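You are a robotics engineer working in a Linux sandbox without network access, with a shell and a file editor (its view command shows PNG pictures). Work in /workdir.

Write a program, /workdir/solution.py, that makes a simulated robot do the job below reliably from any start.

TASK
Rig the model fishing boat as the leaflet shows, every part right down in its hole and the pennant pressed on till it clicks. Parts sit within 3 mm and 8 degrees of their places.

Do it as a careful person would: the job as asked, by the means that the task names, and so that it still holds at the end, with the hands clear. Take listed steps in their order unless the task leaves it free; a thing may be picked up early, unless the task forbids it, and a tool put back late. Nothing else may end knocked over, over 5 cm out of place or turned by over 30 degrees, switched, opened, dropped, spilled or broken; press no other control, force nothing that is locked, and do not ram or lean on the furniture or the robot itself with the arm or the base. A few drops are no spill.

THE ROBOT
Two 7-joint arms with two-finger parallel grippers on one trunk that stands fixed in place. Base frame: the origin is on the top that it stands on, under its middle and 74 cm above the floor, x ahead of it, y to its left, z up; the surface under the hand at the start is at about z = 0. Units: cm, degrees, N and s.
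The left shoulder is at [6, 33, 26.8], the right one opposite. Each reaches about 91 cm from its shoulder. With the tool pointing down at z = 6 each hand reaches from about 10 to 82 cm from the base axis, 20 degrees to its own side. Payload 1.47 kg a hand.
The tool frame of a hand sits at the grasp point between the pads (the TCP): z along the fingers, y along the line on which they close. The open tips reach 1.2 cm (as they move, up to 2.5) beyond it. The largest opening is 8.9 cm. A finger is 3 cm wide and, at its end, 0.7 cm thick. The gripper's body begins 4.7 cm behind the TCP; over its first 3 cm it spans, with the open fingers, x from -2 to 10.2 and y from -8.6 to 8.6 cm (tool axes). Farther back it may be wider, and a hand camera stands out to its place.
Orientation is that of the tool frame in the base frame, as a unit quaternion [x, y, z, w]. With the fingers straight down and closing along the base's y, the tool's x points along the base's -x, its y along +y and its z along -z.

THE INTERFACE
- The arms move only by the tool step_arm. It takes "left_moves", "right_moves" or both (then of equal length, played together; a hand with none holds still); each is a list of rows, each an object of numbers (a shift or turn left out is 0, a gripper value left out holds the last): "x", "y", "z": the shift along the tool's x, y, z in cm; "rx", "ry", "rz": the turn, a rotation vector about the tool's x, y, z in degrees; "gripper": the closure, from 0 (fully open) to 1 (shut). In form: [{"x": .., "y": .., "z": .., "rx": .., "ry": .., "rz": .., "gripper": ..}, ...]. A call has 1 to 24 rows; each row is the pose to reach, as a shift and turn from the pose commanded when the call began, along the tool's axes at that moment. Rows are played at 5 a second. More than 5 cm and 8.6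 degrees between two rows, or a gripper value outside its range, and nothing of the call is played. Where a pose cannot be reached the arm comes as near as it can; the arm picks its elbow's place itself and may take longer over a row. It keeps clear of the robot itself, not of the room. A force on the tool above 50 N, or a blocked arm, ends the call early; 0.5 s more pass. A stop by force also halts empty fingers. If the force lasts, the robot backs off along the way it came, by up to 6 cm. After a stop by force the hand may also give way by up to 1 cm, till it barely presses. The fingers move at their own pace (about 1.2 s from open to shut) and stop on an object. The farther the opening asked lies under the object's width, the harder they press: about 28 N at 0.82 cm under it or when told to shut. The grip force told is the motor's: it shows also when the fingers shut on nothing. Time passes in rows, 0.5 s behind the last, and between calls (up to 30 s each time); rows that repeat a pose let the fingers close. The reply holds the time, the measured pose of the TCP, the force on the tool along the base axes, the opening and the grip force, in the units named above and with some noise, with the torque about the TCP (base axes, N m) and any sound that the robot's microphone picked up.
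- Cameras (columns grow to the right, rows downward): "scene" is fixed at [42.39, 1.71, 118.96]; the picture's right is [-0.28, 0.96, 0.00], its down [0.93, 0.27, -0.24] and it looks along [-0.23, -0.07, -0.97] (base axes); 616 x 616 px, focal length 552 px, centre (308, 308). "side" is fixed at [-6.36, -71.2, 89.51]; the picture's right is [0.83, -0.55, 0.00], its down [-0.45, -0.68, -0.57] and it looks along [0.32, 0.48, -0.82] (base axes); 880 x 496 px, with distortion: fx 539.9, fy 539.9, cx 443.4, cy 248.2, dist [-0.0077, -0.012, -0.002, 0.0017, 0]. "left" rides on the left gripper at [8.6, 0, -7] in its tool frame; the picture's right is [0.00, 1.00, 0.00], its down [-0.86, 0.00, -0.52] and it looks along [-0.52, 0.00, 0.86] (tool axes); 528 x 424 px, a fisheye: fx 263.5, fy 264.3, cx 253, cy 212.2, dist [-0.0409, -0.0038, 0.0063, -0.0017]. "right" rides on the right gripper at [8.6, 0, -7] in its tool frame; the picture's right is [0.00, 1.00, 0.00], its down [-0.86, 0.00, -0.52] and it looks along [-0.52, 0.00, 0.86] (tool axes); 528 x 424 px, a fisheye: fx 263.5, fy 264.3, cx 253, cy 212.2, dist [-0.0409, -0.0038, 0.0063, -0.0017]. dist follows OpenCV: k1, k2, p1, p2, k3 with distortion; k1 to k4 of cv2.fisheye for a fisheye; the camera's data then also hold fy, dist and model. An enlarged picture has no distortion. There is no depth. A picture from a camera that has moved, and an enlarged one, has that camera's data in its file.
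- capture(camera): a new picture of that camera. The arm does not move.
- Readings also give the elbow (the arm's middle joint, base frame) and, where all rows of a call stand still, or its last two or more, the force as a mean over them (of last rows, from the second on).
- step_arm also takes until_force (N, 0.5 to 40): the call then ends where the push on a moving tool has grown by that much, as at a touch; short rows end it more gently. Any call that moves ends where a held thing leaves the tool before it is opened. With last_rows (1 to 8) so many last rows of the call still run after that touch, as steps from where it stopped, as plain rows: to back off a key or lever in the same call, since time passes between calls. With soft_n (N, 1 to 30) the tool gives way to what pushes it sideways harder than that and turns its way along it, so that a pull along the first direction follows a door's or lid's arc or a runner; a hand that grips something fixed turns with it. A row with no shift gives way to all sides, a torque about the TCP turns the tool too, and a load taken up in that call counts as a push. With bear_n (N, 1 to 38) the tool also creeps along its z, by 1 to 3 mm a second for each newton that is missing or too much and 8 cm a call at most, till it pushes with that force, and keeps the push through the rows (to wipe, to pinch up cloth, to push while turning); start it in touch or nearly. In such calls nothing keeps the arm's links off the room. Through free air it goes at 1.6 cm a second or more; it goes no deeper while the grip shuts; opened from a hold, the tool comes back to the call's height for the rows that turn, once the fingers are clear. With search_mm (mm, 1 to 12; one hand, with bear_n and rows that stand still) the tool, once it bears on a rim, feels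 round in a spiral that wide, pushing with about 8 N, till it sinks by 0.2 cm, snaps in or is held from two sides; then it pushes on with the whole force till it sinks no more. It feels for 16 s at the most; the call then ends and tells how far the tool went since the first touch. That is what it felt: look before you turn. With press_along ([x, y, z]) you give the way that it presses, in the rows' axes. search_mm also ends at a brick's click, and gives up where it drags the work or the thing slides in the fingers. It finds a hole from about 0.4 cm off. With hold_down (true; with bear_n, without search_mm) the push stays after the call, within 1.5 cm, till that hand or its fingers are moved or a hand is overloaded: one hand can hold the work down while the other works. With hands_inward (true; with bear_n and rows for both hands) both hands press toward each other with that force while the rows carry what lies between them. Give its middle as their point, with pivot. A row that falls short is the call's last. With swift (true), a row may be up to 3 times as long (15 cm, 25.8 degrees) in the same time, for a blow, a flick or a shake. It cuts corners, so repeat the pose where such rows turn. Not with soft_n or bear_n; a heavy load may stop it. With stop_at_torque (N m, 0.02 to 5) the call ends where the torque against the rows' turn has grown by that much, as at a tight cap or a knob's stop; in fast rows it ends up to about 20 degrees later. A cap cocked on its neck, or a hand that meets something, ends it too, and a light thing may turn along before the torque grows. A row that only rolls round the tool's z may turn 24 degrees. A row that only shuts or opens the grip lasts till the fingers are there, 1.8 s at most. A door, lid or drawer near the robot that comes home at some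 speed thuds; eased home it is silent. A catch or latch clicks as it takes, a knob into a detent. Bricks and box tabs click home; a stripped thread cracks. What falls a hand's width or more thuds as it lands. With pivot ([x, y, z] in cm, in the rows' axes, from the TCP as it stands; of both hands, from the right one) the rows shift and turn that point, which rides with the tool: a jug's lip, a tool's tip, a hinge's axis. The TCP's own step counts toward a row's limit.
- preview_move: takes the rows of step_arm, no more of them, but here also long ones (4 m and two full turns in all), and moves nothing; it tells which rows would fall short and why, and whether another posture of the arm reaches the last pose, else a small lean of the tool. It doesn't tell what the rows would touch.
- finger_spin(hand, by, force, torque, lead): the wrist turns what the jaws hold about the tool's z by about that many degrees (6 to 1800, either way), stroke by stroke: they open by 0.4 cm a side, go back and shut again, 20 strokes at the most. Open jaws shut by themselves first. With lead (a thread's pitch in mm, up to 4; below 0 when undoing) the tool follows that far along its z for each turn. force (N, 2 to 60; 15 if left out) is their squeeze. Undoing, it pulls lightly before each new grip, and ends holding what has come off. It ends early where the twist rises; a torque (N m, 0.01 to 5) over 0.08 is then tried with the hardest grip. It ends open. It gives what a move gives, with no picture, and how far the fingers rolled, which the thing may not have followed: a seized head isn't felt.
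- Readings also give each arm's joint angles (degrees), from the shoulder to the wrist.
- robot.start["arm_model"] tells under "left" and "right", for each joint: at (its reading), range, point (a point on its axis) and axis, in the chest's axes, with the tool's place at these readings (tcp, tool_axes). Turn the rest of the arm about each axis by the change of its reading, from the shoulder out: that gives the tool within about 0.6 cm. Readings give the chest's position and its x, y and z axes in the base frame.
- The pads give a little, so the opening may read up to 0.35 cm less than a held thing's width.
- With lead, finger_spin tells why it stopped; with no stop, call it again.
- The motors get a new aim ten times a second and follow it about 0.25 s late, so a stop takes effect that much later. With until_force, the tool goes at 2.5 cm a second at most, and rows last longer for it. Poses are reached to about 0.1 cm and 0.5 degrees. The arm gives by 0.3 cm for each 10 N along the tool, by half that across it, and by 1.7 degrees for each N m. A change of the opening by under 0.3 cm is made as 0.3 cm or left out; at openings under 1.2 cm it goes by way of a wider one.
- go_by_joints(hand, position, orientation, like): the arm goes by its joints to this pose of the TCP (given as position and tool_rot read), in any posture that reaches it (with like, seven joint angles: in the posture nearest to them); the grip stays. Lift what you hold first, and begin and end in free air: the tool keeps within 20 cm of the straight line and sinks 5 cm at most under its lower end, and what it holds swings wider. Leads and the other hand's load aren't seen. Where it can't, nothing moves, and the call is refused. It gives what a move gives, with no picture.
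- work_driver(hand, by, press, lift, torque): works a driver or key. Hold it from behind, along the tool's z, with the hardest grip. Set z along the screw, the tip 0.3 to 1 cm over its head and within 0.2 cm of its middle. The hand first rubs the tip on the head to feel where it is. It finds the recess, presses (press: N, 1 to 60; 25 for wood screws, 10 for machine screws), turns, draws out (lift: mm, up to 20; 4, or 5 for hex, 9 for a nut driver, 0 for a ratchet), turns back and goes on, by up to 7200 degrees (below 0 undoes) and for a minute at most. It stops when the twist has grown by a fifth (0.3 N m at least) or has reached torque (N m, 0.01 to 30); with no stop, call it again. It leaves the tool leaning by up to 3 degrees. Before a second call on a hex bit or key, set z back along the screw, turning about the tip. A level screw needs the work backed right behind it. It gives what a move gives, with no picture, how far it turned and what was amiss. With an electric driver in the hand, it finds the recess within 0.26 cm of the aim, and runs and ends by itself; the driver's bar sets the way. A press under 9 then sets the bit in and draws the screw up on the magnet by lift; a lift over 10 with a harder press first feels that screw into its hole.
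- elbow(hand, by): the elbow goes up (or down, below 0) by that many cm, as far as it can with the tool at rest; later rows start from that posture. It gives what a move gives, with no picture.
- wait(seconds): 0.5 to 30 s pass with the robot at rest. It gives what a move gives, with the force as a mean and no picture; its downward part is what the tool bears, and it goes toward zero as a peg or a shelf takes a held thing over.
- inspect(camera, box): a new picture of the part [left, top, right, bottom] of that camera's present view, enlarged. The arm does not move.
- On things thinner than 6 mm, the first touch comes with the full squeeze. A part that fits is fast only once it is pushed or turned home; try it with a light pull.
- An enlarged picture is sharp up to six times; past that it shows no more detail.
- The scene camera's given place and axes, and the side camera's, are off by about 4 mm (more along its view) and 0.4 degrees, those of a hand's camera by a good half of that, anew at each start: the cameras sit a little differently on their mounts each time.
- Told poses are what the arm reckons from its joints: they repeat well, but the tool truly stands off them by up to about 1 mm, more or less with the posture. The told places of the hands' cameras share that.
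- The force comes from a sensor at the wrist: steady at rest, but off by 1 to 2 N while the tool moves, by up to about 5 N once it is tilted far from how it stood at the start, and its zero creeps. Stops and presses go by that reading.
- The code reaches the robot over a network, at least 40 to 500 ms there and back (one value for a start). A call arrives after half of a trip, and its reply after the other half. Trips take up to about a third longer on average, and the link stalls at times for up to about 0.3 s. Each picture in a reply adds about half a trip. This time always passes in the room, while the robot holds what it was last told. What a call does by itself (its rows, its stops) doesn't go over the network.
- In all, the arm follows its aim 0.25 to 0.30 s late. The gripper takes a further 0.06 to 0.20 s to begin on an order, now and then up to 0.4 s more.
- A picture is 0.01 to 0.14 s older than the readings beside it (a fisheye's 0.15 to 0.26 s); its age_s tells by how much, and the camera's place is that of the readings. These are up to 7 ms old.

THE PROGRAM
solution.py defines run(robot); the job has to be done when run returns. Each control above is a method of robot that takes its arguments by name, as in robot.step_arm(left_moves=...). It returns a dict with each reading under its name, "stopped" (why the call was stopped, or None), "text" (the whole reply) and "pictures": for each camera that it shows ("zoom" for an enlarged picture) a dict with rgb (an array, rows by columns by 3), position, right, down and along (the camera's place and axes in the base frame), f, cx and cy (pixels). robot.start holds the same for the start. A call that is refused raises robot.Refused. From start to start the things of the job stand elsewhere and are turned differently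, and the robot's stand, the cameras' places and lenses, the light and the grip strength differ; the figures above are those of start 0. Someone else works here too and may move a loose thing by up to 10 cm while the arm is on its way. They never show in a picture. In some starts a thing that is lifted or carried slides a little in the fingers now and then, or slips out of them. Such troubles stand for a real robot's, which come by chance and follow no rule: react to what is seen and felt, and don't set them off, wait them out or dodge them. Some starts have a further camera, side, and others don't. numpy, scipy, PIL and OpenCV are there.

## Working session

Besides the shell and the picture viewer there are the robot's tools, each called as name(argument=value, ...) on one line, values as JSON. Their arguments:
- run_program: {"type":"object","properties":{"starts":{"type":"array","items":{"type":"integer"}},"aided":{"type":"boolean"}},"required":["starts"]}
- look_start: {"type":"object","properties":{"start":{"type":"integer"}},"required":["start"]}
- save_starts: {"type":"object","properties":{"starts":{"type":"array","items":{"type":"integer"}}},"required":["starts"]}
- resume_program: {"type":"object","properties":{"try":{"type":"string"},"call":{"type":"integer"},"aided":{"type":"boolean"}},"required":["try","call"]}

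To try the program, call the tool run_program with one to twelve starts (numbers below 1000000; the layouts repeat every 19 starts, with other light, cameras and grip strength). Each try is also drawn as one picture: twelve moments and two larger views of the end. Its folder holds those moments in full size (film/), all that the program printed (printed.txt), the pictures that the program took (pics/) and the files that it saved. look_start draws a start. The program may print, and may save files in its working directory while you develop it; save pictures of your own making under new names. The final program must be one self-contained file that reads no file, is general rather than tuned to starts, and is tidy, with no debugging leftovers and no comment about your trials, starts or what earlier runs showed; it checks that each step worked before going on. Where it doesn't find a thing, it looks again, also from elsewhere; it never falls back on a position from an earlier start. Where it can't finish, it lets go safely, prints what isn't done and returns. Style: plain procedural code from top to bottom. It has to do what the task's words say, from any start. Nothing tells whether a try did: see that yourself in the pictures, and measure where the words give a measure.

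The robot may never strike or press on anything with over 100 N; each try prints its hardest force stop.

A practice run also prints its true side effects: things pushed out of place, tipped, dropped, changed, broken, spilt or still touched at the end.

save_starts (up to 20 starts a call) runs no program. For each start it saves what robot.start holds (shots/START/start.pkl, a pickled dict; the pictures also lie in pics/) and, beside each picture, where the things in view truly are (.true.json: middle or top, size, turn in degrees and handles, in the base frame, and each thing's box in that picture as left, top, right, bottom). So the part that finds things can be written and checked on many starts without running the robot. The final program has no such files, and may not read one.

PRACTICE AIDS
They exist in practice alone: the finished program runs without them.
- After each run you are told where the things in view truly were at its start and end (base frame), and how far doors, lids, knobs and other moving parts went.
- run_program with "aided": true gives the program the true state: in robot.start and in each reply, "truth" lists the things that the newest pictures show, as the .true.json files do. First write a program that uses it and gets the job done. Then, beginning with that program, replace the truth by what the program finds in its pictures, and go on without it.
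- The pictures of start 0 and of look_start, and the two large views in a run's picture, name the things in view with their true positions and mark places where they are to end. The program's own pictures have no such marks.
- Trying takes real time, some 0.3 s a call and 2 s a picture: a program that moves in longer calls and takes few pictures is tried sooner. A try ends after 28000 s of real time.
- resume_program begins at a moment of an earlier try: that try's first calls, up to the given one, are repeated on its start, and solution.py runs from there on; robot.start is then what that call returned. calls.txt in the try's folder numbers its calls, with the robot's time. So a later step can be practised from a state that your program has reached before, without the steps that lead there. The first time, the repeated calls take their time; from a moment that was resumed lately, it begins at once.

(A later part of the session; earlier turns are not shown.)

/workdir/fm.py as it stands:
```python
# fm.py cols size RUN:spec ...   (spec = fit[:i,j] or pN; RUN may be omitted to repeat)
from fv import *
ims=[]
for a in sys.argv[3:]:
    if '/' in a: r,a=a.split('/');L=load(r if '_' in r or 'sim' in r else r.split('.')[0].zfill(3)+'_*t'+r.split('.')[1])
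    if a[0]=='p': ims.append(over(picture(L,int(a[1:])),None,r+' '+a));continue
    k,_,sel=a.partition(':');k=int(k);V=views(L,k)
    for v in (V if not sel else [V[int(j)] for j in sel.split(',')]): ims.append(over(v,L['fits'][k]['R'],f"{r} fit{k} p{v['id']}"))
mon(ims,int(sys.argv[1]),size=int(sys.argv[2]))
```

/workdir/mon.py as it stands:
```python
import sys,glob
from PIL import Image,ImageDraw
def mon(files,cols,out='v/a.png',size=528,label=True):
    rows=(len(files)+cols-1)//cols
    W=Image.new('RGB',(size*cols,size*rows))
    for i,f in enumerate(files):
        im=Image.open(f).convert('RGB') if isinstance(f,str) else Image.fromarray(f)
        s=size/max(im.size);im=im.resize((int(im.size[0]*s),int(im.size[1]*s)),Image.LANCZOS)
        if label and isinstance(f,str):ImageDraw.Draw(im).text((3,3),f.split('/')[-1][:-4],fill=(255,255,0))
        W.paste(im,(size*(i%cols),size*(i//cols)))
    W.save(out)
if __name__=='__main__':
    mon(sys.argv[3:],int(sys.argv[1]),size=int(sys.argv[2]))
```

run_program(starts=[76,77,78,79,80,81,82,83,84,85,86,87])

```text
start 76: the program ran to its end; ended at 1086 s after 561 calls; force stops 0; side effects: none; picture: runs/038_start76/film.png
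truly, at the start (base frame, cm): model boat hull middle [22.3, -0.1, 4.0], turned 110.0 degrees; red mainsail middle [42.2, 29.9, 11.1], turned -112.0 degrees; white jib middle [37.3, 32.5, 8.8], turned -112.0 degrees; yellow mizzen sail middle [31.1, 31.7, 8.2], turned -112.0 degrees; fishing pole middle [29.4, 42.4, 9.8], turned -112.0 degrees; fishing pole middle [34.5, 40.3, 9.8], turned -112.0 degrees; deckhouse middle [40.3, -17.2, 1.9], turned -31.0 degrees; hatch cover middle [43.7, -27.9, 1.2], turned -31.0 degrees; windlass middle [28.1, -48.1, 1.6], turned 83.0 degrees; little cask middle [18.8, -48.9, 1.8], turned 31.0 degrees; rudder middle [25.5, 32.5, 5.1], turned -112.0 degrees; tiller middle [21.2, -26.4, 3.1], turned -112.0 degrees; blue pennant middle [18.6, -32.9, 3.4], turned -112.0 degrees; leaflet middle [60.3, -8.9, 13.3], turned -84.0 degrees; brown gift bottle middle [39.0, -54.5, 8.3], turned -76.0 degrees; brown gift bottle middle [30.5, -54.5, 8.3], turned -88.0 degrees
truly, at the end (base frame, cm): model boat hull middle [22.3, 0.0, 4.0], turned 110.0 degrees; red mainsail middle [23.3, -2.5, 16.7], turned 110.0 degrees; white jib middle [17.8, 12.5, 14.4], turned 110.0 degrees; yellow mizzen sail middle [27.3, -13.8, 13.8], turned 110.0 degrees; fishing pole middle [24.7, 4.6, 15.4], turned 18.0 degrees; fishing pole middle [17.5, 2.0, 15.4], turned -162.0 degrees; deckhouse middle [24.7, -6.7, 8.7], turned -70.0 degrees; hatch cover middle [22.8, -1.6, 8.2], turned 110.0 degrees; windlass middle [19.6, 7.4, 8.4], turned 109.0 degrees; little cask middle [27.3, -2.3, 8.6], turned -95.0 degrees; rudder middle [28.1, -16.3, 6.0], turned 110.0 degrees; tiller middle [27.5, -14.6, 9.9], turned 110.0 degrees; blue pennant middle [22.0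, 1.3, 27.4], turned 110.0 degrees; bottle carrier middle [26.0, -82.0, 11.2], turned -90.0 degrees; yellow gift bottle middle [22.0, -63.3, 8.3], turned -100.0 degrees; yellow gift bottle middle [30.5, -63.3, 8.3], turned -88.0 degrees

start 77: the program ran to its end; ended at 1126 s after 595 calls; force stops 0; side effects: none; picture: runs/038_start77/film.png
truly, at the start (base frame, cm): model boat hull middle [29.8, 26.9, 4.0], turned 16.0 degrees; red mainsail middle [30.8, 52.1, 11.1], turned -126.0 degrees; white jib middle [26.7, 55.9, 8.8], turned -126.0 degrees; yellow mizzen sail middle [20.5, 56.6, 8.2], turned -126.0 degrees; fishing pole middle [21.4, 67.4, 9.8], turned -126.0 degrees; fishing pole middle [25.9, 64.1, 9.8], turned -126.0 degrees; deckhouse middle [43.7, 9.5, 1.7], turned 140.0 degrees; hatch cover middle [39.9, 12.3, 1.2], turned 12.0 degrees; windlass middle [45.5, -12.2, 1.6], turned 41.0 degrees; little cask middle [18.1, -15.6, 1.8], turned -63.0 degrees; rudder middle [15.2, 58.8, 5.1], turned -126.0 degrees; tiller middle [30.5, 2.3, 3.1], turned -88.0 degrees; blue pennant middle [30.7, -4.7, 3.4], turned -88.0 degrees; fittings rack middle [37.6, -1.0, 1.7], turned -88.0 degrees; leaflet middle [63.6, 22.2, 13.3], turned -91.0 degrees; sail rack middle [24.4, 57.8, 1.2], turned -126.0 degrees
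truly, at the end (base frame, cm): model boat hull middle [29.9, 26.9, 4.0], turned 16.0 degrees; red mainsail middle [27.3, 26.2, 16.7], turned 16.0 degrees; white jib middle [42.7, 30.6, 14.4], turned 16.0 degrees; yellow mizzen sail middle [15.8, 22.9, 13.8], turned 16.0 degrees; fishing pole middle [34.3, 24.3, 15.4], turned 167.0 degrees; fishing pole middle [32.1, 31.6, 15.4], turned 15.0 degrees; deckhouse middle [23.1, 25.0, 8.7], turned -164.0 degrees; hatch cover middle [28.2, 26.4, 8.2], turned -164.0 degrees; windlass middle [37.5, 29.1, 8.4], turned 16.0 degrees; little cask middle [27.2, 22.1, 8.6], turned 103.0 degrees; rudder middle [13.3, 22.2, 6.0], turned 16.0 degrees; tiller middle [15.0, 22.7, 9.9], turned 16.0 degrees; blue pennant middle [31.2, 27.3, 27.4], turned 16.0 degrees; short divider middle [35.4, -82.5, 3.6], turned -90.0 degrees; short divider middle [40.0, -82.5, 3.6], turned -90.0 degrees; bottle carrier middle [26.0, -57.0, 11.2], turned -90.0 degrees

start 78: the program ran to its end; ended at 938 s after 503 calls; force stops 0; side effects: none; picture: runs/038_start78/film.png
truly, at the start (base frame, cm): model boat hull middle [23.7, -11.1, 4.0], turned 117.0 degrees; red mainsail middle [35.7, 22.7, 11.1], turned -87.0 degrees; white jib middle [30.2, 23.0, 8.8], turned -87.0 degrees; yellow mizzen sail middle [24.9, 19.6, 8.2], turned -87.0 degrees; fishing pole middle [18.9, 28.6, 9.8], turned -87.0 degrees; fishing pole middle [24.4, 28.9, 9.8], turned -87.0 degrees; deckhouse middle [30.3, -36.2, 1.9], turned -170.0 degrees; hatch cover middle [42.9, -29.3, 1.2], turned -129.0 degrees; windlass middle [28.8, -58.5, 1.6], turned -75.0 degrees; little cask middle [46.9, -53.0, 1.8], turned -158.0 degrees; rudder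 middle [19.5, 18.1, 5.1], turned -87.0 degrees; tiller middle [23.7, -47.5, 3.1], turned -83.0 degrees; blue pennant middle [24.6, -54.5, 3.4], turned -83.0 degrees; fittings rack middle [31.1, -50.1, 1.7], turned -83.0 degrees; brown gift bottle middle [39.0, -64.5, 8.3], turned -76.0 degrees; leaflet middle [63.1, -11.7, 13.3], turned -90.0 degrees
truly, at the end (base frame, cm): model boat hull middle [23.7, -11.1, 4.0], turned 117.0 degrees; red mainsail middle [24.9, -13.4, 16.7], turned 117.0 degrees; white jib middle [17.6, 0.7, 14.4], turned 117.0 degrees; yellow mizzen sail middle [30.4, -24.1, 13.8], turned 117.0 degrees; fishing pole middle [25.4, -6.3, 15.4], turned -58.0 degrees; fishing pole middle [18.7, -9.7, 15.4], turned 26.0 degrees; deckhouse middle [26.9, -17.4, 8.7], turned 117.0 degrees; hatch cover middle [24.4, -12.6, 8.2], turned -62.0 degrees; windlass middle [20.0, -4.1, 8.4], turned 117.0 degrees; little cask middle [28.9, -12.7, 8.6], turned -99.0 degrees; rudder middle [31.6, -26.4, 6.0], turned 117.0 degrees; tiller middle [30.8, -24.8, 9.9], turned 117.0 degrees; blue pennant middle [23.2, -9.8, 27.4], turned 118.0 degrees; yellow gift bottle middle [22.0, -73.3, 8.3], turned -100.0 degrees; yellow gift bottle middle [30.5, -73.3, 8.3], turned -88.0 degrees; brown gift bottle middle [22.0, -64.5, 8.3], turned -100.0 degrees

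start 79: the program ran to its end; ended at 939 s after 489 calls; force stops 0; side effects: none; picture: runs/038_start79/film.png
truly, at the start (base frame, cm): model boat hull middle [16.4, 2.5, 4.0], turned -74.0 degrees; red mainsail middle [47.1, 36.6, 11.1], turned -89.0 degrees; white jib middle [41.6, 37.1, 8.8], turned -89.0 degrees; yellow mizzen sail middle [36.1, 34.0, 8.2], turned -89.0 degrees; fishing pole middle [30.5, 43.1, 9.8], turned -89.0 degrees; fishing pole middle [36.0, 43.2, 9.8], turned -89.0 degrees; deckhouse middle [43.1, 2.1, 1.9], turned 58.0 degrees; hatch cover middle [34.0, -9.1, 1.2], turned -126.0 degrees; windlass middle [18.2, -26.1, 1.6], turned 168.0 degrees; little cask middle [31.3, -22.7, 1.8], turned 124.0 degrees; rudder middle [30.7, 32.6, 5.1], turned -89.0 degrees; tiller middle [26.6, -30.7, 3.1], turned -88.0 degrees; blue pennant middle [26.7, -37.7, 3.4], turned -88.0 degrees; leaflet middle [58.9, 3.9, 13.3], turned -95.0 degrees; fittings rack middle [33.6, -34.0, 1.7], turned -88.0 degrees; sail rack middle [38.6, 37.3, 1.2], turned -89.0 degrees
truly, at the end (base frame, cm): model boat hull middle [16.4, 2.5, 4.0], turned -74.0 degrees; red mainsail middle [15.7, 5.1, 16.7], turned -74.0 degrees; white jib middle [20.1, -10.3, 14.4], turned -74.0 degrees; yellow mizzen sail middle [12.2, 16.6, 13.8], turned -74.0 degrees; fishing pole middle [13.7, -1.9, 15.4], turned 107.0 degrees; fishing pole middle [21.0, 0.2, 15.4], turned -14.0 degrees; deckhouse middle [14.4, 9.3, 8.7], turned -73.0 degrees; hatch cover middle [15.9, 4.2, 8.2], turned -74.0 degrees; windlass middle [18.6, -5.1, 8.4], turned -74.0 degrees; little cask middle [11.6, 5.2, 8.6], turned 52.0 degrees; rudder middle [11.5, 19.1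, 6.0], turned -74.0 degrees; tiller middle [12.0, 17.4, 9.9], turned -74.0 degrees; blue pennant middle [16.9, 1.3, 27.4], turned -75.0 degrees; bottle carrier middle [26.0, -77.0, 11.2], turned -90.0 degrees; yellow gift bottle middle [22.0, -58.3, 8.3], turned -100.0 degrees; yellow gift bottle middle [30.5, -58.3, 8.3], turned -88.0 degrees

start 80: the program ran to its end; ended at 1038 s after 529 calls; force stops 0; side effects: none; picture: runs/038_start80/film.png
truly, at the start (base frame, cm): model boat hull middle [31.3, 1.4, 4.0], turned 95.0 degrees; red mainsail middle [37.7, 30.3, 11.1], turned -124.0 degrees; white jib middle [33.5, 34.0, 8.8], turned -124.0 degrees; yellow mizzen sail middle [27.2, 34.6, 8.2], turned -124.0 degrees; fishing pole middle [27.9, 45.3, 9.8], turned -124.0 degrees; fishing pole middle [32.4, 42.2, 9.8], turned -124.0 degrees; deckhouse middle [40.3, -18.7, 1.9], turned 13.0 degrees; hatch cover middle [49.5, -28.1, 1.2], turned -20.0 degrees; windlass middle [18.4, -38.8, 1.6], turned -35.0 degrees; little cask middle [47.3, -42.9, 1.8], turned 36.0 degrees; rudder middle [21.9, 36.6, 5.1], turned -124.0 degrees; tiller middle [26.5, -29.3, 3.1], turned -86.0 degrees; blue pennant middle [27.0, -36.3, 3.4], turned -86.0 degrees; brown gift bottle middle [39.0, -49.5, 8.3], turned -76.0 degrees; brown gift bottle middle [30.5, -49.5, 8.3], turned -88.0 degrees; yellow gift bottle middle [39.0, -58.3, 8.3], turned -76.0 degrees
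truly, at the end (base frame, cm): model boat hull middle [31.2, 1.3, 4.0], turned 94.0 degrees; red mainsail middle [31.4, -1.3, 16.7], turned 94.0 degrees; white jib middle [30.2, 14.6, 14.4], turned 95.0 degrees; yellow mizzen sail middle [32.4, -13.2, 13.8], turned 94.0 degrees; fishing pole middle [34.7, 5.1, 15.4], turned 4.0 degrees; fishing pole middle [27.1, 4.6, 15.4], turned -170.0 degrees; deckhouse middle [31.7, -5.7, 8.7], turned 94.0 degrees; hatch cover middle [31.3, -0.3, 8.2], turned 94.0 degrees; windlass middle [30.6, 9.2, 8.4], turned 95.0 degrees; little cask middle [35.4, -2.2, 8.6], turned 170.0 degrees; rudder middle [32.6, -15.8, 6.0], turned 94.0 degrees; tiller middle [32.4, -14.1, 9.9], turned 95.0 degrees; blue pennant middle [31.0, 2.7, 27.4], turned 93.0 degrees; bottle carrier middle [26.0, -77.0, 11.2], turned -90.0 degrees; yellow gift bottle middle [22.0, -58.3, 8.3], turned -100.0 degrees; yellow gift bottle middle [30.5, -58.3, 8.3], turned -88.0 degrees

start 81: the program ran to its end; ended at 1144 s after 530 calls; force stops 0; side effects: none; picture: runs/038_start81/film.png
truly, at the start (base frame, cm): model boat hull middle [30.7, 4.2, 4.0], turned 121.0 degrees; red mainsail middle [37.6, 45.9, 11.1], turned -68.0 degrees; white jib middle [32.2, 44.5, 8.8], turned -68.0 degrees; yellow mizzen sail middle [28.2, 39.6, 8.2], turned -68.0 degrees; fishing pole middle [19.7, 46.2, 9.8], turned -68.0 degrees; fishing pole middle [24.8, 48.2, 9.8], turned -68.0 degrees; deckhouse middle [42.7, -36.4, 1.7], turned -61.0 degrees; hatch cover middle [15.6, -19.1, 1.2], turned -68.0 degrees; windlass middle [47.6, -12.4, 1.6], turned 153.0 degrees; little cask middle [21.8, -15.1, 1.8], turned -176.0 degrees; rudder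 middle [23.6, 36.4, 5.1], turned -68.0 degrees; tiller middle [27.5, -19.6, 3.1], turned -92.0 degrees; blue pennant middle [27.3, -26.5, 3.4], turned -92.0 degrees; leaflet middle [62.6, 7.5, 13.3], turned -94.0 degrees; brown gift bottle middle [30.5, -39.5, 8.3], turned -88.0 degrees; brown gift bottle middle [39.0, -39.5, 8.3], turned -76.0 degrees
truly, at the end (base frame, cm): model boat hull middle [30.7, 4.2, 4.0], turned 121.0 degrees; red mainsail middle [32.1, 1.9, 16.7], turned 121.0 degrees; white jib middle [23.9, 15.6, 14.4], turned 121.0 degrees; yellow mizzen sail middle [38.2, -8.4, 13.8], turned 121.0 degrees; fishing pole middle [32.2, 9.1, 15.4], turned 32.0 degrees; fishing pole middle [25.6, 5.2, 15.4], turned 90.0 degrees; deckhouse middle [34.3, -2.0, 8.7], turned -60.0 degrees; hatch cover middle [31.6, 2.7, 8.2], turned -60.0 degrees; windlass middle [26.6, 11.0, 8.4], turned -60.0 degrees; little cask middle [36.0, 2.8, 8.6], turned 34.0 degrees; rudder middle [39.5, -10.7, 6.0], turned 121.0 degrees; tiller middle [38.6, -9.1, 9.9], turned 120.0 degrees; blue pennant middle [30.1, 5.4, 27.4], turned 123.0 degrees; bottle carrier middle [26.0, -67.0, 11.2], turned -90.0 degrees

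start 82: the program ran to its end; ended at 1351 s after 605 calls; force stops 0; side effects: none; picture: runs/038_start82/film.png
truly, at the start (base frame, cm): model boat hull middle [22.7, 54.0, 4.0], turned -159.0 degrees; red mainsail middle [28.7, 78.5, 11.1], turned -86.0 degrees; white jib middle [23.2, 78.8, 8.8], turned -86.0 degrees; yellow mizzen sail middle [17.9, 75.4, 8.2], turned -86.0 degrees; fishing pole middle [11.8, 84.2, 9.8], turned -86.0 degrees; fishing pole middle [17.3, 84.6, 9.8], turned -86.0 degrees; deckhouse middle [26.9, 31.3, 1.9], turned -27.0 degrees; hatch cover middle [16.8, 28.3, 1.2], turned 96.0 degrees; windlass middle [46.3, 5.4, 1.6], turned 34.0 degrees; little cask middle [49.6, 11.8, 1.8], turned 22.0 degrees; rudder middle [12.5, 73.7, 5.1], turned -86.0 degrees; tiller middle [16.9, 19.2, 3.1], turned -95.0 degrees; blue pennant middle [16.3, 12.2, 3.4], turned -95.0 degrees; brown gift bottle middle [39.0, 0.5, 8.3], turned -76.0 degrees; brown gift bottle middle [30.5, 0.5, 8.3], turned -88.0 degrees; yellow gift bottle middle [39.0, -8.3, 8.3], turned -76.0 degrees
truly, at the end (base frame, cm): model boat hull middle [22.8, 54.0, 4.0], turned -159.0 degrees; red mainsail middle [25.2, 55.0, 16.7], turned -159.0 degrees; white jib middle [10.4, 49.1, 14.4], turned -159.0 degrees; yellow mizzen sail middle [36.4, 59.3, 13.8], turned -159.0 degrees; fishing pole middle [18.2, 56.3, 15.4], turned 116.0 degrees; fishing pole middle [20.9, 49.1, 15.4], turned -63.0 degrees; deckhouse middle [29.4, 56.6, 8.7], turned -158.0 degrees; hatch cover middle [24.4, 54.6, 8.2], turned -158.0 degrees; windlass middle [15.4, 51.1, 8.4], turned 21.0 degrees; little cask middle [25.0, 59.0, 8.6], turned -133.0 degrees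; rudder middle [38.8, 60.3, 6.0], turned -159.0 degrees; tiller middle [37.2, 59.6, 9.9], turned -160.0 degrees; blue pennant middle [21.5, 53.6, 27.4], turned -158.0 degrees; sail rack middle [20.2, 78.8, 1.2], turned -86.0 degrees

start 83: the program ran to its end; ended at 1033 s after 578 calls; force stops 0; side effects: none; picture: runs/038_start83/film.png
truly, at the start (base frame, cm): model boat hull middle [23.9, 11.1, 4.0], turned -147.0 degrees; red mainsail middle [33.6, 40.8, 11.1], turned -122.0 degrees; white jib middle [29.3, 44.3, 8.8], turned -122.0 degrees; yellow mizzen sail middle [23.0, 44.7, 8.2], turned -122.0 degrees; fishing pole middle [23.3, 55.4, 9.8], turned -122.0 degrees; fishing pole middle [28.0, 52.5, 9.8], turned -122.0 degrees; deckhouse middle [32.7, -11.3, 1.9], turned -26.0 degrees; hatch cover middle [47.9, -20.7, 1.2], turned 84.0 degrees; windlass middle [25.1, -12.8, 1.6], turned 49.0 degrees; little cask middle [18.2, -14.9, 1.8], turned -29.0 degrees; rudder middle [17.7, 46.5, 5.1], turned -122.0 degrees; tiller middle [23.2, -23.5, 3.1], turned -82.0 degrees; blue pennant middle [24.2, -30.5, 3.4], turned -82.0 degrees; leaflet middle [59.4, 14.8, 13.3], turned -75.0 degrees; sail rack middle [26.9, 46.1, 1.2], turned -122.0 degrees; fittings rack middle [30.6, -26.0, 1.7], turned -82.0 degrees
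truly, at the end (base frame, cm): model boat hull middle [23.8, 11.1, 4.0], turned -147.0 degrees; red mainsail middle [26.0, 12.6, 16.7], turned -147.0 degrees; white jib middle [12.7, 3.9, 14.4], turned -147.0 degrees; yellow mizzen sail middle [36.2, 19.0, 13.8], turned -147.0 degrees; fishing pole middle [18.8, 12.4, 15.4], turned -61.0 degrees; fishing pole middle [22.9, 6.0, 15.4], turned 2.0 degrees; deckhouse middle [29.8, 14.9, 8.7], turned 33.0 degrees; hatch cover middle [25.3, 12.0, 8.2], turned 33.0 degrees; windlass middle [17.2, 6.8, 8.4], turned 33.0 degrees; little cask middle [25.0, 16.4, 8.6], turned -174.0 degrees; rudder middle [38.4, 20.4, 6.0], turned -147.0 degrees; tiller middle [36.9, 19.4, 9.9], turned -147.0 degrees; blue pennant middle [22.6, 10.4, 27.4], turned -147.0 degrees; bottle carrier middle [26.0, -67.0, 11.2], turned -90.0 degrees

start 84: the program ran to its end; ended at 881 s after 469 calls; force stops 0; side effects: none; picture: runs/038_start84/film.png
truly, at the start (base frame, cm): model boat hull middle [18.3, 13.9, 4.0], turned 2.0 degrees; red mainsail middle [41.7, 50.2, 11.1], turned -77.0 degrees; white jib middle [36.2, 49.6, 8.8], turned -77.0 degrees; yellow mizzen sail middle [31.6, 45.3, 8.2], turned -77.0 degrees; fishing pole middle [24.1, 53.0, 9.8], turned -77.0 degrees; fishing pole middle [29.4, 54.3, 9.8], turned -77.0 degrees; deckhouse middle [18.0, -14.8, 1.9], turned -54.0 degrees; hatch cover middle [50.8, -5.1, 1.2], turned -126.0 degrees; windlass middle [43.0, 8.3, 1.6], turned -14.0 degrees; little cask middle [46.9, 10.9, 1.8], turned -4.0 degrees; rudder middle [26.5, 42.8, 5.1], turned -77.0 degrees; tiller middle [28.4, -12.9, 3.1], turned -86.0 degrees; blue pennant middle [28.8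, -19.8, 3.4], turned -86.0 degrees; leaflet middle [61.2, 21.9, 13.3], turned -92.0 degrees; sail rack middle [33.3, 49.1, 1.2], turned -77.0 degrees; brown gift bottle middle [39.0, -29.5, 8.3], turned -76.0 degrees
truly, at the end (base frame, cm): model boat hull middle [18.3, 13.9, 4.0], turned 2.0 degrees; red mainsail middle [15.6, 13.8, 16.7], turned 2.0 degrees; white jib middle [31.6, 14.4, 14.4], turned 1.0 degrees; yellow mizzen sail middle [3.6, 13.4, 13.8], turned 2.0 degrees; fishing pole middle [21.9, 10.3, 15.4], turned 32.0 degrees; fishing pole middle [21.7, 17.8, 15.4], turned -157.0 degrees; deckhouse middle [11.2, 13.7, 8.7], turned -178.0 degrees; hatch cover middle [16.6, 13.9, 8.2], turned 2.0 degrees; windlass middle [26.2, 14.2, 8.4], turned 2.0 degrees; little cask middle [14.5, 9.9, 8.6], turned 32.0 degrees; rudder middle [1.0, 13.4, 6.0], turned 2.0 degrees; tiller middle [2.8, 13.5, 9.9], turned 2.0 degrees; blue pennant middle [19.6, 13.9, 27.4], turned 1.0 degrees; short divider middle [35.4, -82.5, 3.6], turned -90.0 degrees; short divider middle [40.0, -82.5, 3.6], turned -90.0 degrees; bottle carrier middle [26.0, -57.0, 11.2], turned -90.0 degrees

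start 85: the program ran to its end; ended at 1129 s after 584 calls; force stops 0; side effects: none; picture: runs/038_start85/film.png
truly, at the start (base frame, cm): model boat hull middle [26.6, 10.7, 4.0], turned 111.0 degrees; red mainsail middle [44.9, 40.7, 11.1], turned -91.0 degrees; white jib middle [39.4, 41.4, 8.8], turned -91.0 degrees; yellow mizzen sail middle [33.9, 38.4, 8.2], turned -91.0 degrees; fishing pole middle [28.4, 47.7, 9.8], turned -91.0 degrees; fishing pole middle [33.9, 47.7, 9.8], turned -91.0 degrees; deckhouse middle [17.2, -13.4, 1.9], turned 53.0 degrees; hatch cover middle [46.5, -14.8, 1.2], turned 64.0 degrees; windlass middle [38.4, -32.3, 1.6], turned 109.0 degrees; little cask middle [14.7, -23.1, 1.8], turned 88.0 degrees; rudder middle [28.3, 37.2, 5.1], turned -91.0 degrees; tiller middle [25.5, -20.1, 3.1], turned -90.0 degrees; blue pennant middle [25.5, -27.0, 3.4], turned -90.0 degrees; leaflet middle [58.4, 15.1, 13.3], turned -91.0 degrees; fittings rack middle [32.5, -23.5, 1.7], turned -90.0 degrees; brown gift bottle middle [30.5, -39.5, 8.3], turned -88.0 degrees
truly, at the end (base frame, cm): model boat hull middle [26.5, 10.7, 4.0], turned 111.0 degrees; red mainsail middle [27.5, 8.3, 16.7], turned 111.0 degrees; white jib middle [21.9, 23.2, 14.4], turned 111.0 degrees; yellow mizzen sail middle [31.7, -3.0, 13.8], turned 111.0 degrees; fishing pole middle [28.8, 15.3, 15.4], turned -43.0 degrees; fishing pole middle [21.7, 12.7, 15.4], turned 175.0 degrees; deckhouse middle [29.0, 4.1, 8.7], turned -69.0 degrees; hatch cover middle [27.1, 9.1, 8.2], turned 111.0 degrees; windlass middle [23.7, 18.1, 8.4], turned 110.0 degrees; little cask middle [31.5, 8.5, 8.6], turned 168.0 degrees; rudder middle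 [32.6, -5.4, 6.0], turned 111.0 degrees; tiller middle [32.0, -3.8, 9.9], turned 111.0 degrees; blue pennant middle [26.0, 12.0, 27.4], turned 110.0 degrees; bottle carrier middle [26.0, -67.0, 11.2], turned -90.0 degrees; short divider middle [35.4, -92.5, 3.6], turned -90.0 degrees

start 86: the program ran to its end; ended at 919 s after 472 calls; force stops 0; side effects: none; picture: runs/038_start86/film.png
truly, at the start (base frame, cm): model boat hull middle [18.5, 19.2, 4.0], turned 173.0 degrees; red mainsail middle [35.2, 65.4, 11.1], turned -64.0 degrees; white jib middle [29.9, 63.6, 8.8], turned -64.0 degrees; yellow mizzen sail middle [26.3, 58.5, 8.2], turned -64.0 degrees; fishing pole middle [17.3, 64.4, 9.8], turned -64.0 degrees; fishing pole middle [22.3, 66.8, 9.8], turned -64.0 degrees; deckhouse middle [44.7, 8.7, 1.9], turned -117.0 degrees; hatch cover middle [16.9, 4.2, 1.2], turned -134.0 degrees; windlass middle [25.0, 33.2, 1.6], turned 168.0 degrees; little cask middle [41.1, 18.6, 1.8], turned 53.0 degrees; rudder middle [21.9, 54.9, 5.1], turned -64.0 degrees; tiller middle [33.3, -1.2, 3.1], turned -93.0 degrees; blue pennant middle [32.9, -8.2, 3.4], turned -93.0 degrees; fittings rack middle [40.1, -5.0, 1.7], turned -93.0 degrees; brown gift bottle middle [39.0, -19.5, 8.3], turned -76.0 degrees; brown gift bottle middle [30.5, -19.5, 8.3], turned -88.0 degrees
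truly, at the end (base frame, cm): model boat hull middle [18.5, 19.2, 4.0], turned 174.0 degrees; red mainsail middle [21.1, 19.0, 16.7], turned 174.0 degrees; white jib middle [5.3, 20.7, 14.4], turned 174.0 degrees; yellow mizzen sail middle [33.1, 17.6, 13.8], turned 174.0 degrees; fishing pole middle [15.5, 23.4, 15.4], turned 141.0 degrees; fishing pole middle [14.6, 15.8, 15.4], turned -7.0 degrees; deckhouse middle [25.5, 18.4, 8.7], turned -6.0 degrees; hatch cover middle [20.2, 19.0, 8.2], turned -6.0 degrees; windlass middle [10.7, 20.1, 8.4], turned 173.0 degrees; little cask middle [22.8, 22.6, 8.6], turned -15.0 degrees; rudder middle [35.6, 17.3, 6.0], turned 174.0 degrees; tiller middle [33.9, 17.5, 9.9], turned 174.0 degrees; blue pennant middle [17.2, 19.5, 27.4], turned 174.0 degrees; short divider middle [35.4, -72.5, 3.6], turned -90.0 degrees; short divider middle [40.0, -72.5, 3.6], turned -90.0 degrees

start 87: the program ran to its end; ended at 2661 s after 898 calls; force stops 0; side effects: none; picture: runs/038_start87/film.png
truly, at the start (base frame, cm): model boat hull middle [35.4, 3.7, 4.0], turned -61.0 degrees; red mainsail middle [37.0, 46.1, 11.1], turned -74.0 degrees; white jib middle [31.5, 45.1, 8.8], turned -74.0 degrees; yellow mizzen sail middle [27.1, 40.7, 8.2], turned -74.0 degrees; fishing pole middle [19.2, 48.1, 9.8], turned -74.0 degrees; fishing pole middle [24.5, 49.6, 9.8], turned -74.0 degrees; deckhouse middle [23.7, -32.5, 1.9], turned 11.0 degrees; hatch cover middle [16.5, -5.4, 1.2], turned 56.0 degrees; windlass middle [18.1, -25.7, 1.6], turned 2.0 degrees; little cask middle [51.0, -23.0, 1.8], turned -108.0 degrees; rudder middle [22.2, 37.9, 5.1], turned -74.0 degrees; tiller middle [27.1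, -19.8, 3.1], turned -93.0 degrees; blue pennant middle [26.8, -26.7, 3.4], turned -93.0 degrees; leaflet middle [64.1, 18.8, 13.3], turned -91.0 degrees; brown gift bottle middle [39.0, -39.5, 8.3], turned -76.0 degrees; brown gift bottle middle [30.5, -39.5, 8.3], turned -88.0 degrees
truly, at the end (base frame, cm): model boat hull middle [35.4, 3.7, 4.0], turned -61.0 degrees; red mainsail middle [34.3, 6.1, 16.7], turned -61.0 degrees; white jib middle [41.8, -7.9, 14.4], turned -61.0 degrees; yellow mizzen sail middle [28.3, 16.5, 13.8], turned -61.0 degrees; fishing pole middle [33.8, -1.2, 15.4], turned 0.0 degrees; fishing pole middle [40.4, 2.5, 15.4], turned 177.0 degrees; deckhouse middle [31.9, 9.9, 8.7], turned 119.0 degrees; hatch cover middle [34.6, 5.2, 8.2], turned 119.0 degrees; windlass middle [39.2, -3.2, 8.4], turned 118.0 degrees; little cask middle [30.1, 5.2, 8.6], turned -166.0 degrees; rudder middle [27.1, 18.8, 6.0], turned -61.0 degrees; tiller middle [27.9, 17.2, 9.9], turned -61.0 degrees; blue pennant middle [35.8, 0.6, 8.4], turned -82.0 degrees; bottle carrier middle [26.0, -67.0, 11.2], turned -90.0 degrees; short divider middle [35.4, -92.5, 3.6], turned -90.0 degrees
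```

```bash
cd /workdir; cat > st.sh <<'EOF'
# st.sh RUN: troubles and outcome of each start
for d in runs/$(printf %03d $1)_start*; do echo "== ${d##*_} snap:$(grep -c 'snap' $d/printed.txt) $(grep -E '^Trouble|^Not done|^The boat|Traceback' $d/printed.txt | sed 's/Trouble: the //; s/ where it should be//; s/ in the fingers//' | uniq -c | sed 's/^ *1 //; s/^ *//' | tr '\n' ' ' | cut -c1-${2:-600})"; done
EOF
sh st.sh 38 900
```

```text
== start76 snap:1 rudder is not. jib has slid. 2 pennant has slid. The boat is rigged. 
== start77 snap:1 left hand has met something. The boat is rigged. 
== start78 snap:1 deckhouse has slid. jib has slid. The boat is rigged. 
== start79 snap:1 left arm finds no way. 2 mainsail has slid. The boat is rigged. 
== start80 snap:1 cask has slid. right arm finds no way. windlass has slid. mizzen has slid. pennant has slid. The boat is rigged. 
== start81 snap:1 left hand has fallen short. windlass is not. The boat is rigged. 
== start82 snap:1 pole 2 is not. The boat is rigged. 
== start83 snap:1 jib has slid. pennant has slid. The boat is rigged. 
== start84 snap:1 The boat is rigged. 
== start85 snap:1 rudder has slipped out. jib has slipped out. The boat is rigged. 
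== start86 snap:1 cask has slid. The boat is rigged. 
== start87 snap:0 mizzen has slid. pennant is not. 7 Trouble: no hand reaches the pennant. pennant would not go in. Not done: pennant. 
```

```bash
cd /workdir && f=runs/038_start87/printed.txt; n=$(grep -n "PLAN pennant" $f | head -1 | cut -d: -f1); sed -n "$n,$((n+62))p" $f | cut -c1-150
```

```text
  PLAN pennant left 0.9  lean 15 17 w 1.29 tcp [ 0.01 -0.    3.21] x [ 0.97 -0.    0.26] to [0, 0, 9] 
> take pennant [1553s]
  #391 t856 step l [42.79, 3.61, 30.16] F[0.1, -0.6, -0.5] w3.1   
  #392 t859 go_b r [48.33, -46.9, 36.79] F[-1.8, -1.5, -0.8] w1.58   
  #393 t862 go_b r [24.77, -77.51, 44.69] F[-0.4, 0.3, 0.6] w1.58   
  #394 t864 go_b l [46.95, 1.68, 32.62] F[-0.3, 0.1, -0.9] w3.1   
  #395 t867 go_b l [26.92, -27.0, 9.92] F[0.3, -0.4, -0.5] w3.1   
  fit223 pennant p[165] sup 0.86 d [0.02 0.02 0.01] r [ 0.  -0.  -0.2]
  #397 t870 step l [26.71, -28.22, 5.58] F[0.2, -0.5, -0.4] w3.1 {'until_force': 6}  
  fit224 pennant p[165, 166] sup 0.84 d [0.03 0.01 0.02] r [ 0.  -0.1 -0.1]
  #399 t874 step l [26.72, -28.2, 5.6] F[0.1, -0.4, -0.5] w1.3   
  #400 t877 step l [26.78, -28.13, 11.55] F[0.1, -0.3, -0.5] w1.3 {'until_force': 20}  
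> insert left [1578s]
  #401 t878 go_b l [27.64, -28.72, 13.72] F[0.1, -0.3, -0.2] w1.3   
  #402 t880 go_b l [37.02, 1.2, 35.55] F[0.2, -0.5, -0.5] w1.3   
  fit225 pennant p[167] sup 0.90 d [0.01 0.   0.04] r [ 0.   0.1 -0.1]
  fit226 mainsail p[168] sup 0.69 d [-0.23  0.32  0.02] r [-0.  -0.1 -0.9]
  #405 t884 step l [36.61, 1.53, 35.58] F[0.0, -0.4, -0.5] w1.3 {'until_force': 6}  
  #406 t886 step l [36.73, 1.47, 32.18] F[0.1, -0.2, -0.5] w1.3 {'until_force': 6}  
  fit227 mainsail p[168, 169] sup 0.75 d [-0.24  0.33  0.04] r [ 0.1  0.  -0.1]
  fit228 pennant p[170] sup 0.88 d [0.02 0.01 0.04] r [ 0.1  0.1 -0. ]
  #409 t890 step l [36.73, 1.32, 30.91] F[0.1, -0.2, -0.4] w1.3 {'until_force': 6}  
  #410 t891 step l [36.75, 1.48, 31.1] F[-0.1, -0.3, -0.5] w1.3 {'until_force': 6}  
  #411 t894 step l [36.78, 1.39, 30.71] F[0.0, -0.3, 0.4] w1.3 {'until_force': 8} stopped in row 12 (left hand): FORCE 
  OFF 8 [-0.04  0.03] [0.07 0.03 1.11] [ 0.4 -0.5 -0. ]
  #412 t896 step l [36.71, 1.45, 32.13] F[0.3, -0.4, -0.7] w1.3 {'until_force': 6}  
  #413 t898 go_b r [34.89, -49.68, 39.35] F[0.2, 0.6, 1.5] w1.58   
  #414 t901 go_b r [24.31, -35.84, 36.59] F[0.6, 1.2, 1.7] w1.58   
  #415 t903 go_b r [20.9, -3.59, 43.21] F[-1.5, -0.2, -0.7] w1.58   
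  fit229 mainsail p[172, 171] sup 0.64 d [-0.24  0.33  0.01] r [ 1.8  0.9 -0.2]
  fit230 mainsail p[174] sup 0.51 d [-0.13  0.22 -0.29] r [-0.2 -0.1  0.1]
  fit231 pennant p[173] sup 0.87 d [0.03 0.01 0.03] r [0.1 0.1 0. ]
  #420 t908 step l [37.09, 0.69, 30.91] F[-0.1, -0.4, -0.6] w1.3 {'until_force': 6}  
  #421 t910 step l [37.14, 0.77, 31.01] F[0.0, -0.3, -0.5] w1.3 {'until_force': 6}  
  #422 t910 step l [37.2, 0.64, 30.93] F[0.0, -0.4, -0.5] w1.3 {'until_force': 6}  
  #423 t914 step l [37.26, 0.61, 30.69] F[-0.1, -0.3, 0.2] w1.3 {'until_force': 8} stopped in row 11 (left hand): FORCE 
  OFF 8 [0.08 0.01] [0.15 0.06 1.12] [-0.  -0.2 -0.1]
  #424 t915 step l [37.11, 0.71, 32.11] F[0.1, -0.5, -0.5] w1.3 {'until_force': 6}  
  fit232 mainsail p[176, 175] sup 0.62 d [-0.24  0.33  0.02] r [0.1 0.2 1. ]
  fit233 mainsail p[178] sup 0.51 d [-0.2   0.3  -0.18] r [-0.1 -0.1  0. ]
  fit234 pennant p[177] sup 0.83 d [0.03 0.   0.03] r [ 0.1 -0.2 -0.1]
  fit235 pennant p[177] sup 0.82 d [-0.    0.    0.01] r [ 0.  -0.2  0. ]
  #429 t921 step l [37.21, 0.5, 30.92] F[0.1, -0.3, -0.3] w1.3 {'until_force': 6}  
  #430 t922 step l [37.22, 0.5, 31.01] F[-0.1, -0.4, -0.7] w1.3 {'until_force': 6}  
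  #431 t927 step l [37.27, 0.47, 29.34] F[0.2, -1.0, 5.7] w1.3 {'until_force': 8}  
  OFF 8 [ 0.16 -0.06] [ 0.24 -0.02 -0.24] [ 0.1 -0.4 -0.5]
  fit236 mainsail p[180] sup 0.47 d [-0.11  0.28 -0.47] r [-0.  -0.1  0.1]
  fit237 pennant p[179] sup 0.73 d [-0.25  0.   -0.26] r [ 0.1 -0.3  0.2]
  fit238 pennant p[179] sup 0.76 d [ 0.03  0.   -0.06] r [0.1 0.5 0.1]
  #434 t931 step l [37.28, 0.47, 29.34] F[0.0, -0.2, -0.5] w2.2   ['heard: thud']
  #436 t935 step l [36.72, 1.54, 33.34] F[0.0, -0.4, -0.2] w2.2 {'until_force': 20}  
  fit239 mainsail p[181, 182] sup 0.72 d [-0.3   0.33  0.01] r [ 0.2 -0.8 -0.5]
  fit240 mainsail p[183] sup 0.51 d [ 0.01  0.15 -0.47] r [-0.  -0.2  0.1]
  fit241 pennant p[181, 182] sup 0.51 d [-0.02 -0.01 -0.  ] r [-0.5  0.4  1.7]
  fit242 pennant p[181, 182] sup 0.53 d [ 0.33  0.01 -0.4 ] r [-1.2 -0.6 -0.8]
Trouble: the pennant is not where it should be.
> locate pennant [1705s]
  #439 t940 go_b r [24.97, -6.71, 48.22] F[-2.5, -1.3, -1.0] w1.58   
  #440 t942 go_b r [49.14, -28.18, 47.8] F[-0.1, 1.3, 0.5] w1.58   
  #441 t946 go_b r [32.11, -78.34, 50.61] F[0.0, 0.9, 1.0] w1.58   
  #442 t947 go_b r [24.79, -77.45, 44.62] F[0.1, 0.1, 0.5] w1.58   
  #443 t948 go_b l [45.26, 1.06, 34.31] F[0.1, -0.4, -0.5] w2.2   
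  #444 t950 go_b l [41.56, 13.28, 30.51] F[0.6, 0.0, -0.5] w2.2   
```

```bash
cd /workdir && python3 fm.py 4 420 38.87/226 227:1 229:0,1 230 232:1 236 238 && echo ok
```

```text
ok
```

View /workdir/v/a.png

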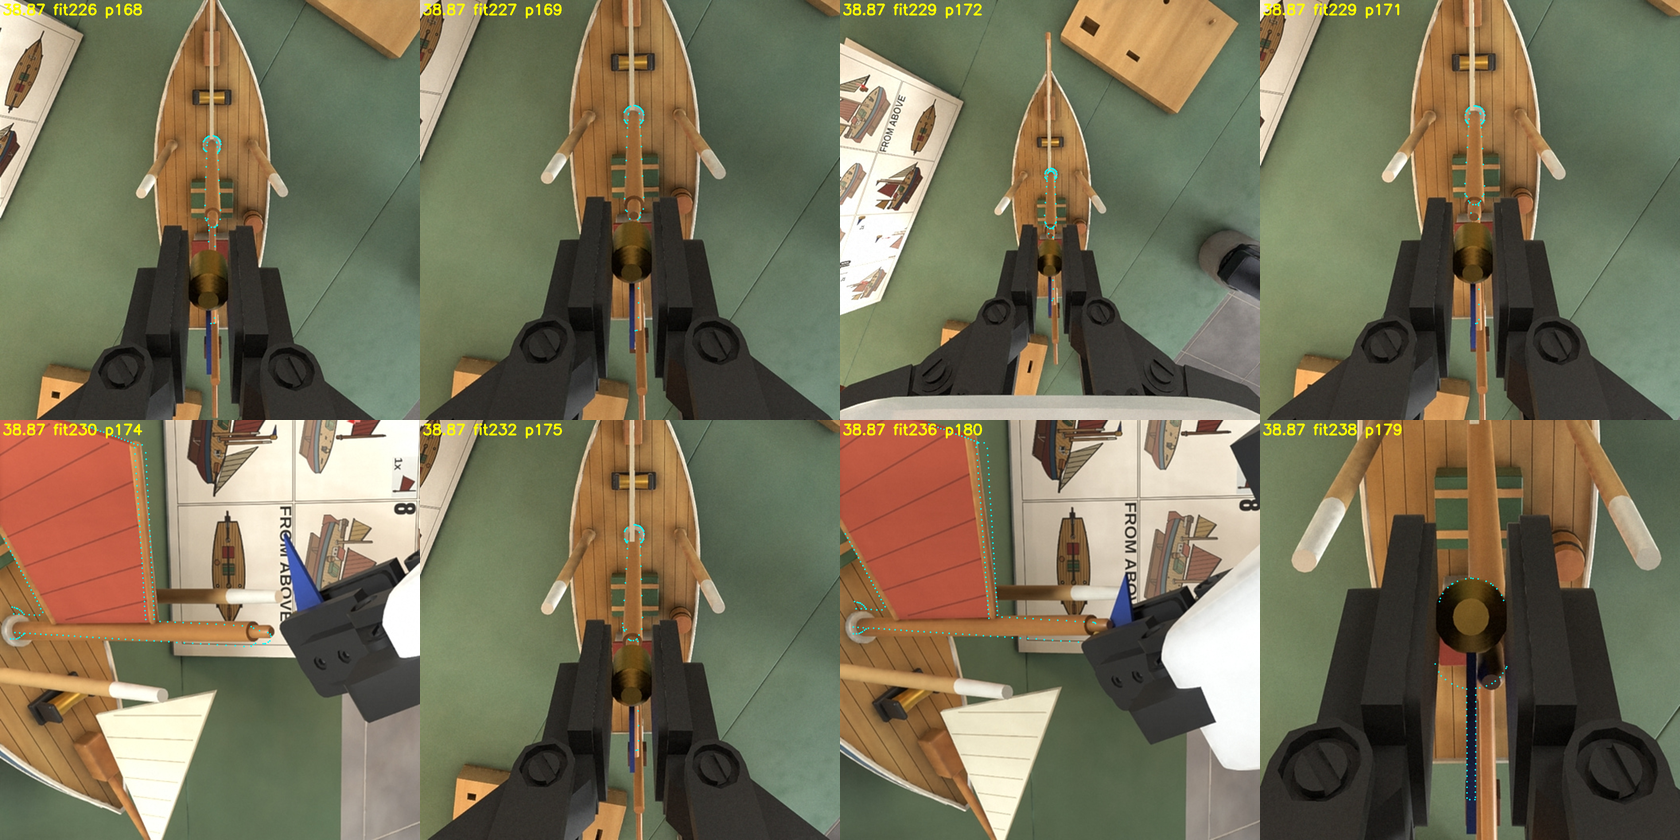

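```bash
cd /workdir && for d in runs/038_start*; do echo "== ${d##*_} $(grep 'SEAT mainsail' $d/printed.txt | tail -1 | cut -c17-)"; awk '/PLAN pennant/{p=1} /press_home/{p=0} p' $d/printed.txt | grep -E "mainsail|OFF|PLAN" | sed 's/ fit[0-9]* mainsail p\[[0-9, ]*\] sup/ /; s/ w 1.29.*//; s/OFF 8 \[[^]]*\]/OFF/' | tr -s ' ' | sed 's/\(OFF \[[^]]*\]\).*/\1/' | head -9 | tr '\n' '|' | cut -c1-420; echo; done
```

```text
== start76 True [-0.02 -0.05 -0.  ] [ 0.1 -1.7 -0.2]
 PLAN pennant left 2.6 lean 15 16| 0.70 d [ 0.07 0.03 -0.07] r [-0.1 0.1 -0.5]| 0.74 d [ 0.05 0. -0.1 ] r [0. 0.1 0.5]| OFF [-0.11 0.02 1.22]| 0.76 d [ 0.05 0.05 -0.14] r [ 0.2 -0.1 -0. ]| 0.84 d [0.01 0. 0.15] r [ 0.1 0.1 -0. ]| OFF [-0.11 0.02 0.12]| 0.88 d [ 0.09 -0.08 0.13] r [ 0.2 0.2 -0. ]| 0.71 d [ 0.07 0.03 -0.09] r [ 0.1 0. -0.3]|

== start77 True [-0.03  0.04  0.  ] [ 0.1 -1.7 -0.1]
 PLAN pennant left 0.9 lean 15 17| 0.76 d [-0.13 -0.05 0.01] r [-0.1 -0. -0.4]| 0.73 d [-0.14 -0.04 0. ] r [0.1 0.1 0.1]| OFF [ 0.05 -0.07 0.13]| 0.84 d [-0.16 -0.04 -0. ] r [-0. -0. 0.1]|

== start78 True [-0.01  0.04 -0.03] [ 0.3 -1.8  0.2]
 PLAN pennant right 1.1 lean 0 2| 0.65 d [ 0.14 0.05 -0. ] r [ 0.2 0. -0.3]| 0.70 d [ 0.13 0.04 -0.01] r [-0. -0. 0.1]| OFF [0.09 0.06 0.15]| 0.74 d [ 0.1 0.05 -0. ] r [ 0.2 -0.1 0.1]|

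== start79 True [ 0.01  0.03 -0.03] [-0.4 -1.7  0.2]
 PLAN pennant left 1.0 lean 15 17| 0.72 d [0.02 0.06 0.01] r [-0.1 -0. -0.6]| 0.70 d [0.03 0.06 0.01] r [ 0.1 0. -0. ]| OFF [ 0.14 -0.04 0.06]| 0.80 d [0.04 0.05 0.03] r [0. 0.1 0.7]|

== start80 True [-0.   -0.    0.01] [ 0.1 -1.8  0. ]
 PLAN pennant left 1.2 lean 15 17| 0.70 d [-0.04 -0.12 0. ] r [ 0.1 -0.2 0.3]| 0.72 d [-0.05 -0.13 -0.01] r [-0. 0. 0.1]| 0.71 d [-0.04 -0.13 0.01] r [ 0. -0. 0.5]| 0.71 d [-0.06 -0.12 0.01] r [ 0. 0.1 -1.4]| OFF [-0.12 -0.05 0.01]| 0.84 d [-0.07 -0.13 -0.01] r [-0.3 -0.2 0.6]|

== start81 True [ 0.01 -0.03 -0.04] [ 0.2 -1.7 -0.1]
 PLAN pennant left 1.2 lean 0 2| 0.74 d [-0.06 -0.01 0. ] r [ 0. 0. -0.3]| 0.78 d [-0.07 -0.01 -0.01] r [-0.1 -0.2 0.2]| OFF [ 0.01 -0.07 0.06]| 0.83 d [-0.08 0.03 -0.02] r [-0.2 -0.1 -0.4]|

== start82 True [-0.02  0.03  0.02] [ 0.3 -1.7 -0. ]
 PLAN pennant left 1.3 lean 15 13| 0.75 d [ 0.15 0.16 -0.01] r [-0.1 0.4 0.2]| 0.73 d [ 0.16 0.18 -0.05] r [ 0.2 -0.2 0. ]| OFF [-0.11 0.09 1.07]| 0.70 d [0.16 0.19 0. ] r [-0.3 0.1 0. ]| 0.80 d [ 0.26 0.09 -0.03] r [ 0.1 -0.1 -0. ]| OFF [-0.09 -0.02 0.1 ]| 0.82 d [ 0.25 0.07 -0.06] r [ 0.2 -0.1 -0. ]| 0.72 d [ 0.14 0.2 -0.02] r [ 0. 0.4 -0. ]|

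== start83 True [-0.02 -0.03 -0.03] [ 0.2 -1.8  0.1]
 PLAN pennant left 1.8 lean 0 2| 0.77 d [-0.02 0.11 0.06] r [-0.1 0. -0.4]| 0.79 d [-0.03 0.11 0.05] r [ 0. 0.1 -0. ]| OFF [0.03 0.06 0.97]| 0.80 d [-0.01 0.07 0.04] r [ 0.2 0.1 -0. ]| 0.83 d [ 0.24 0.03 -0.09] r [ 0.1 -0.1 -0.1]| OFF [0.03 0.04 0.11]| 0.81 d [ 0.21 0.04 -0.08] r [ 0.1 -0.1 -0.1]| 0.82 d [-0.05 0.08 -0.02] r [-0.2 0.1 0.1]|

== start84 True [-0.03 -0.01  0.01] [ 0.1 -1.9 -0. ]
 PLAN pennant right 1.3 lean 0 2| 0.75 d [-0.24 -0.07 -0.01] r [ 0. -0.1 0. ]| 0.73 d [-0.25 -0.05 -0.01] r [ 0. -0. 0.2]| OFF [0.02 0.19 0.2 ]| 0.74 d [-0.27 -0.06 -0.04] r [-0.1 -0.3 0.2]|

== start85 True [-0.01 -0.04  0.04] [ 0.1 -1.9 -0. ]
 PLAN pennant left 1.1 lean 0 2| 0.78 d [-0.06 -0.02 -0. ] r [ 0.1 -0. 0.1]| 0.76 d [-0.05 -0.03 0. ] r [-0.1 -0.1 -0.1]| OFF [-0.06 -0.02 0.06]| 0.82 d [-0.06 -0.05 -0.03] r [-0.2 -0.2 0.9]|

== start86 True [-0.04 -0.03  0.01] [ 0.1 -2.1 -0. ]
 PLAN pennant right 0.9 lean 0 2| 0.66 d [ 0.12 -0.1 -0.02] r [-0.3 0.2 0.4]| 0.68 d [ 0.14 -0.09 -0.03] r [-0.1 0.1 -0.2]| OFF [-0.01 0.02 0.2 ]| 0.78 d [ 0.15 -0.07 -0.02] r [-0.3 -0.6 -0.1]|

== start87 True [-0.02  0.02  0.01] [ 0.  -1.7  0.2]
 PLAN pennant left 0.9 lean 15 17| 0.69 d [-0.23 0.32 0.02] r [-0. -0.1 -0.9]| 0.75 d [-0.24 0.33 0.04] r [ 0.1 0. -0.1]| OFF [0.07 0.03 1.11]| 0.64 d [-0.24 0.33 0.01] r [ 1.8 0.9 -0.2]| 0.51 d [-0.13 0.22 -0.29] r [-0.2 -0.1 0.1]| OFF [0.15 0.06 1.12]| 0.62 d [-0.24 0.33 0.02] r [0.1 0.2 1. ]| 0.51 d [-0.2 0.3 -0.18] r [-0.1 -0.1 0. ]|
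```

```bash
cd /workdir && cat fm.py; cat rs.py; cat lg.py
```

```text
# fm.py cols size RUN:spec ...   (spec = fit[:i,j] or pN; RUN may be omitted to repeat)
from fv import *
ims=[]
for a in sys.argv[3:]:
    if '/' in a: r,a=a.split('/');L=load(r if '_' in r or 'sim' in r else r.split('.')[0].zfill(3)+'_*t'+r.split('.')[1])
    if a[0]=='p': ims.append(over(picture(L,int(a[1:])),None,r+' '+a));continue
    k,_,sel=a.partition(':');k=int(k);V=views(L,k)
    for v in (V if not sel else [V[int(j)] for j in sel.split(',')]): ims.append(over(v,L['fits'][k]['R'],f"{r} fit{k} p{v['id']}"))
mon(ims,int(sys.argv[1]),size=int(sys.argv[2]))
# rs.py RUNGLOB... : rerun the logged fits (first of each picture set), supports by part
from fv import *
import collections
cv2.setNumThreads(1)
R=collections.defaultdict(list)
for r in sys.argv[1:]:
  for d in sorted(glob.glob(f'runs/{r}')):
    if not os.path.exists(d+'/log.pkl'):continue
    L=pickle.load(open(d+'/log.pkl','rb'));seen=set()
    for k,F in enumerate(L['fits']):
        key=(F['name'],tuple(i for i,_ in F['views']))
        if key in seen or F['s']<.44 or tuple(F['play'][:3])in((.2,.2,.2),(.15,.15,.03)):continue
        seen.add(key);T,s=fit(views(L,k),F['T'],F['frame'],F['play']);R[kind(F['name'])].append((s,f"{int(d[5:8])}.{d[14:]}/{k}"))
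for n,v in R.items():
    v.sort();print(n,len(v),'median %.2f'%np.median([a for a,_ in v]),' '.join(f'{b}:{a:.2f}' for a,b in v[:6]))
import pickle,sys
from mon import mon
import cv2
def load(r): return pickle.load(open(f'runs/{r}/log.pkl','rb'))
if __name__=='__main__':
    L=load(sys.argv[1]);ims=[]
    for i in eval(sys.argv[4]):
        im=L[i]['pic']['rgb'].copy()
        if len(sys.argv)>5: im=im[::-1,::-1].copy()
        cv2.putText(im,f"{i} {L[i]['tag']}",(4,18),0,.6,(255,255,0),2);ims.append(im)
    mon(ims,int(sys.argv[2]),size=int(sys.argv[3]))
```

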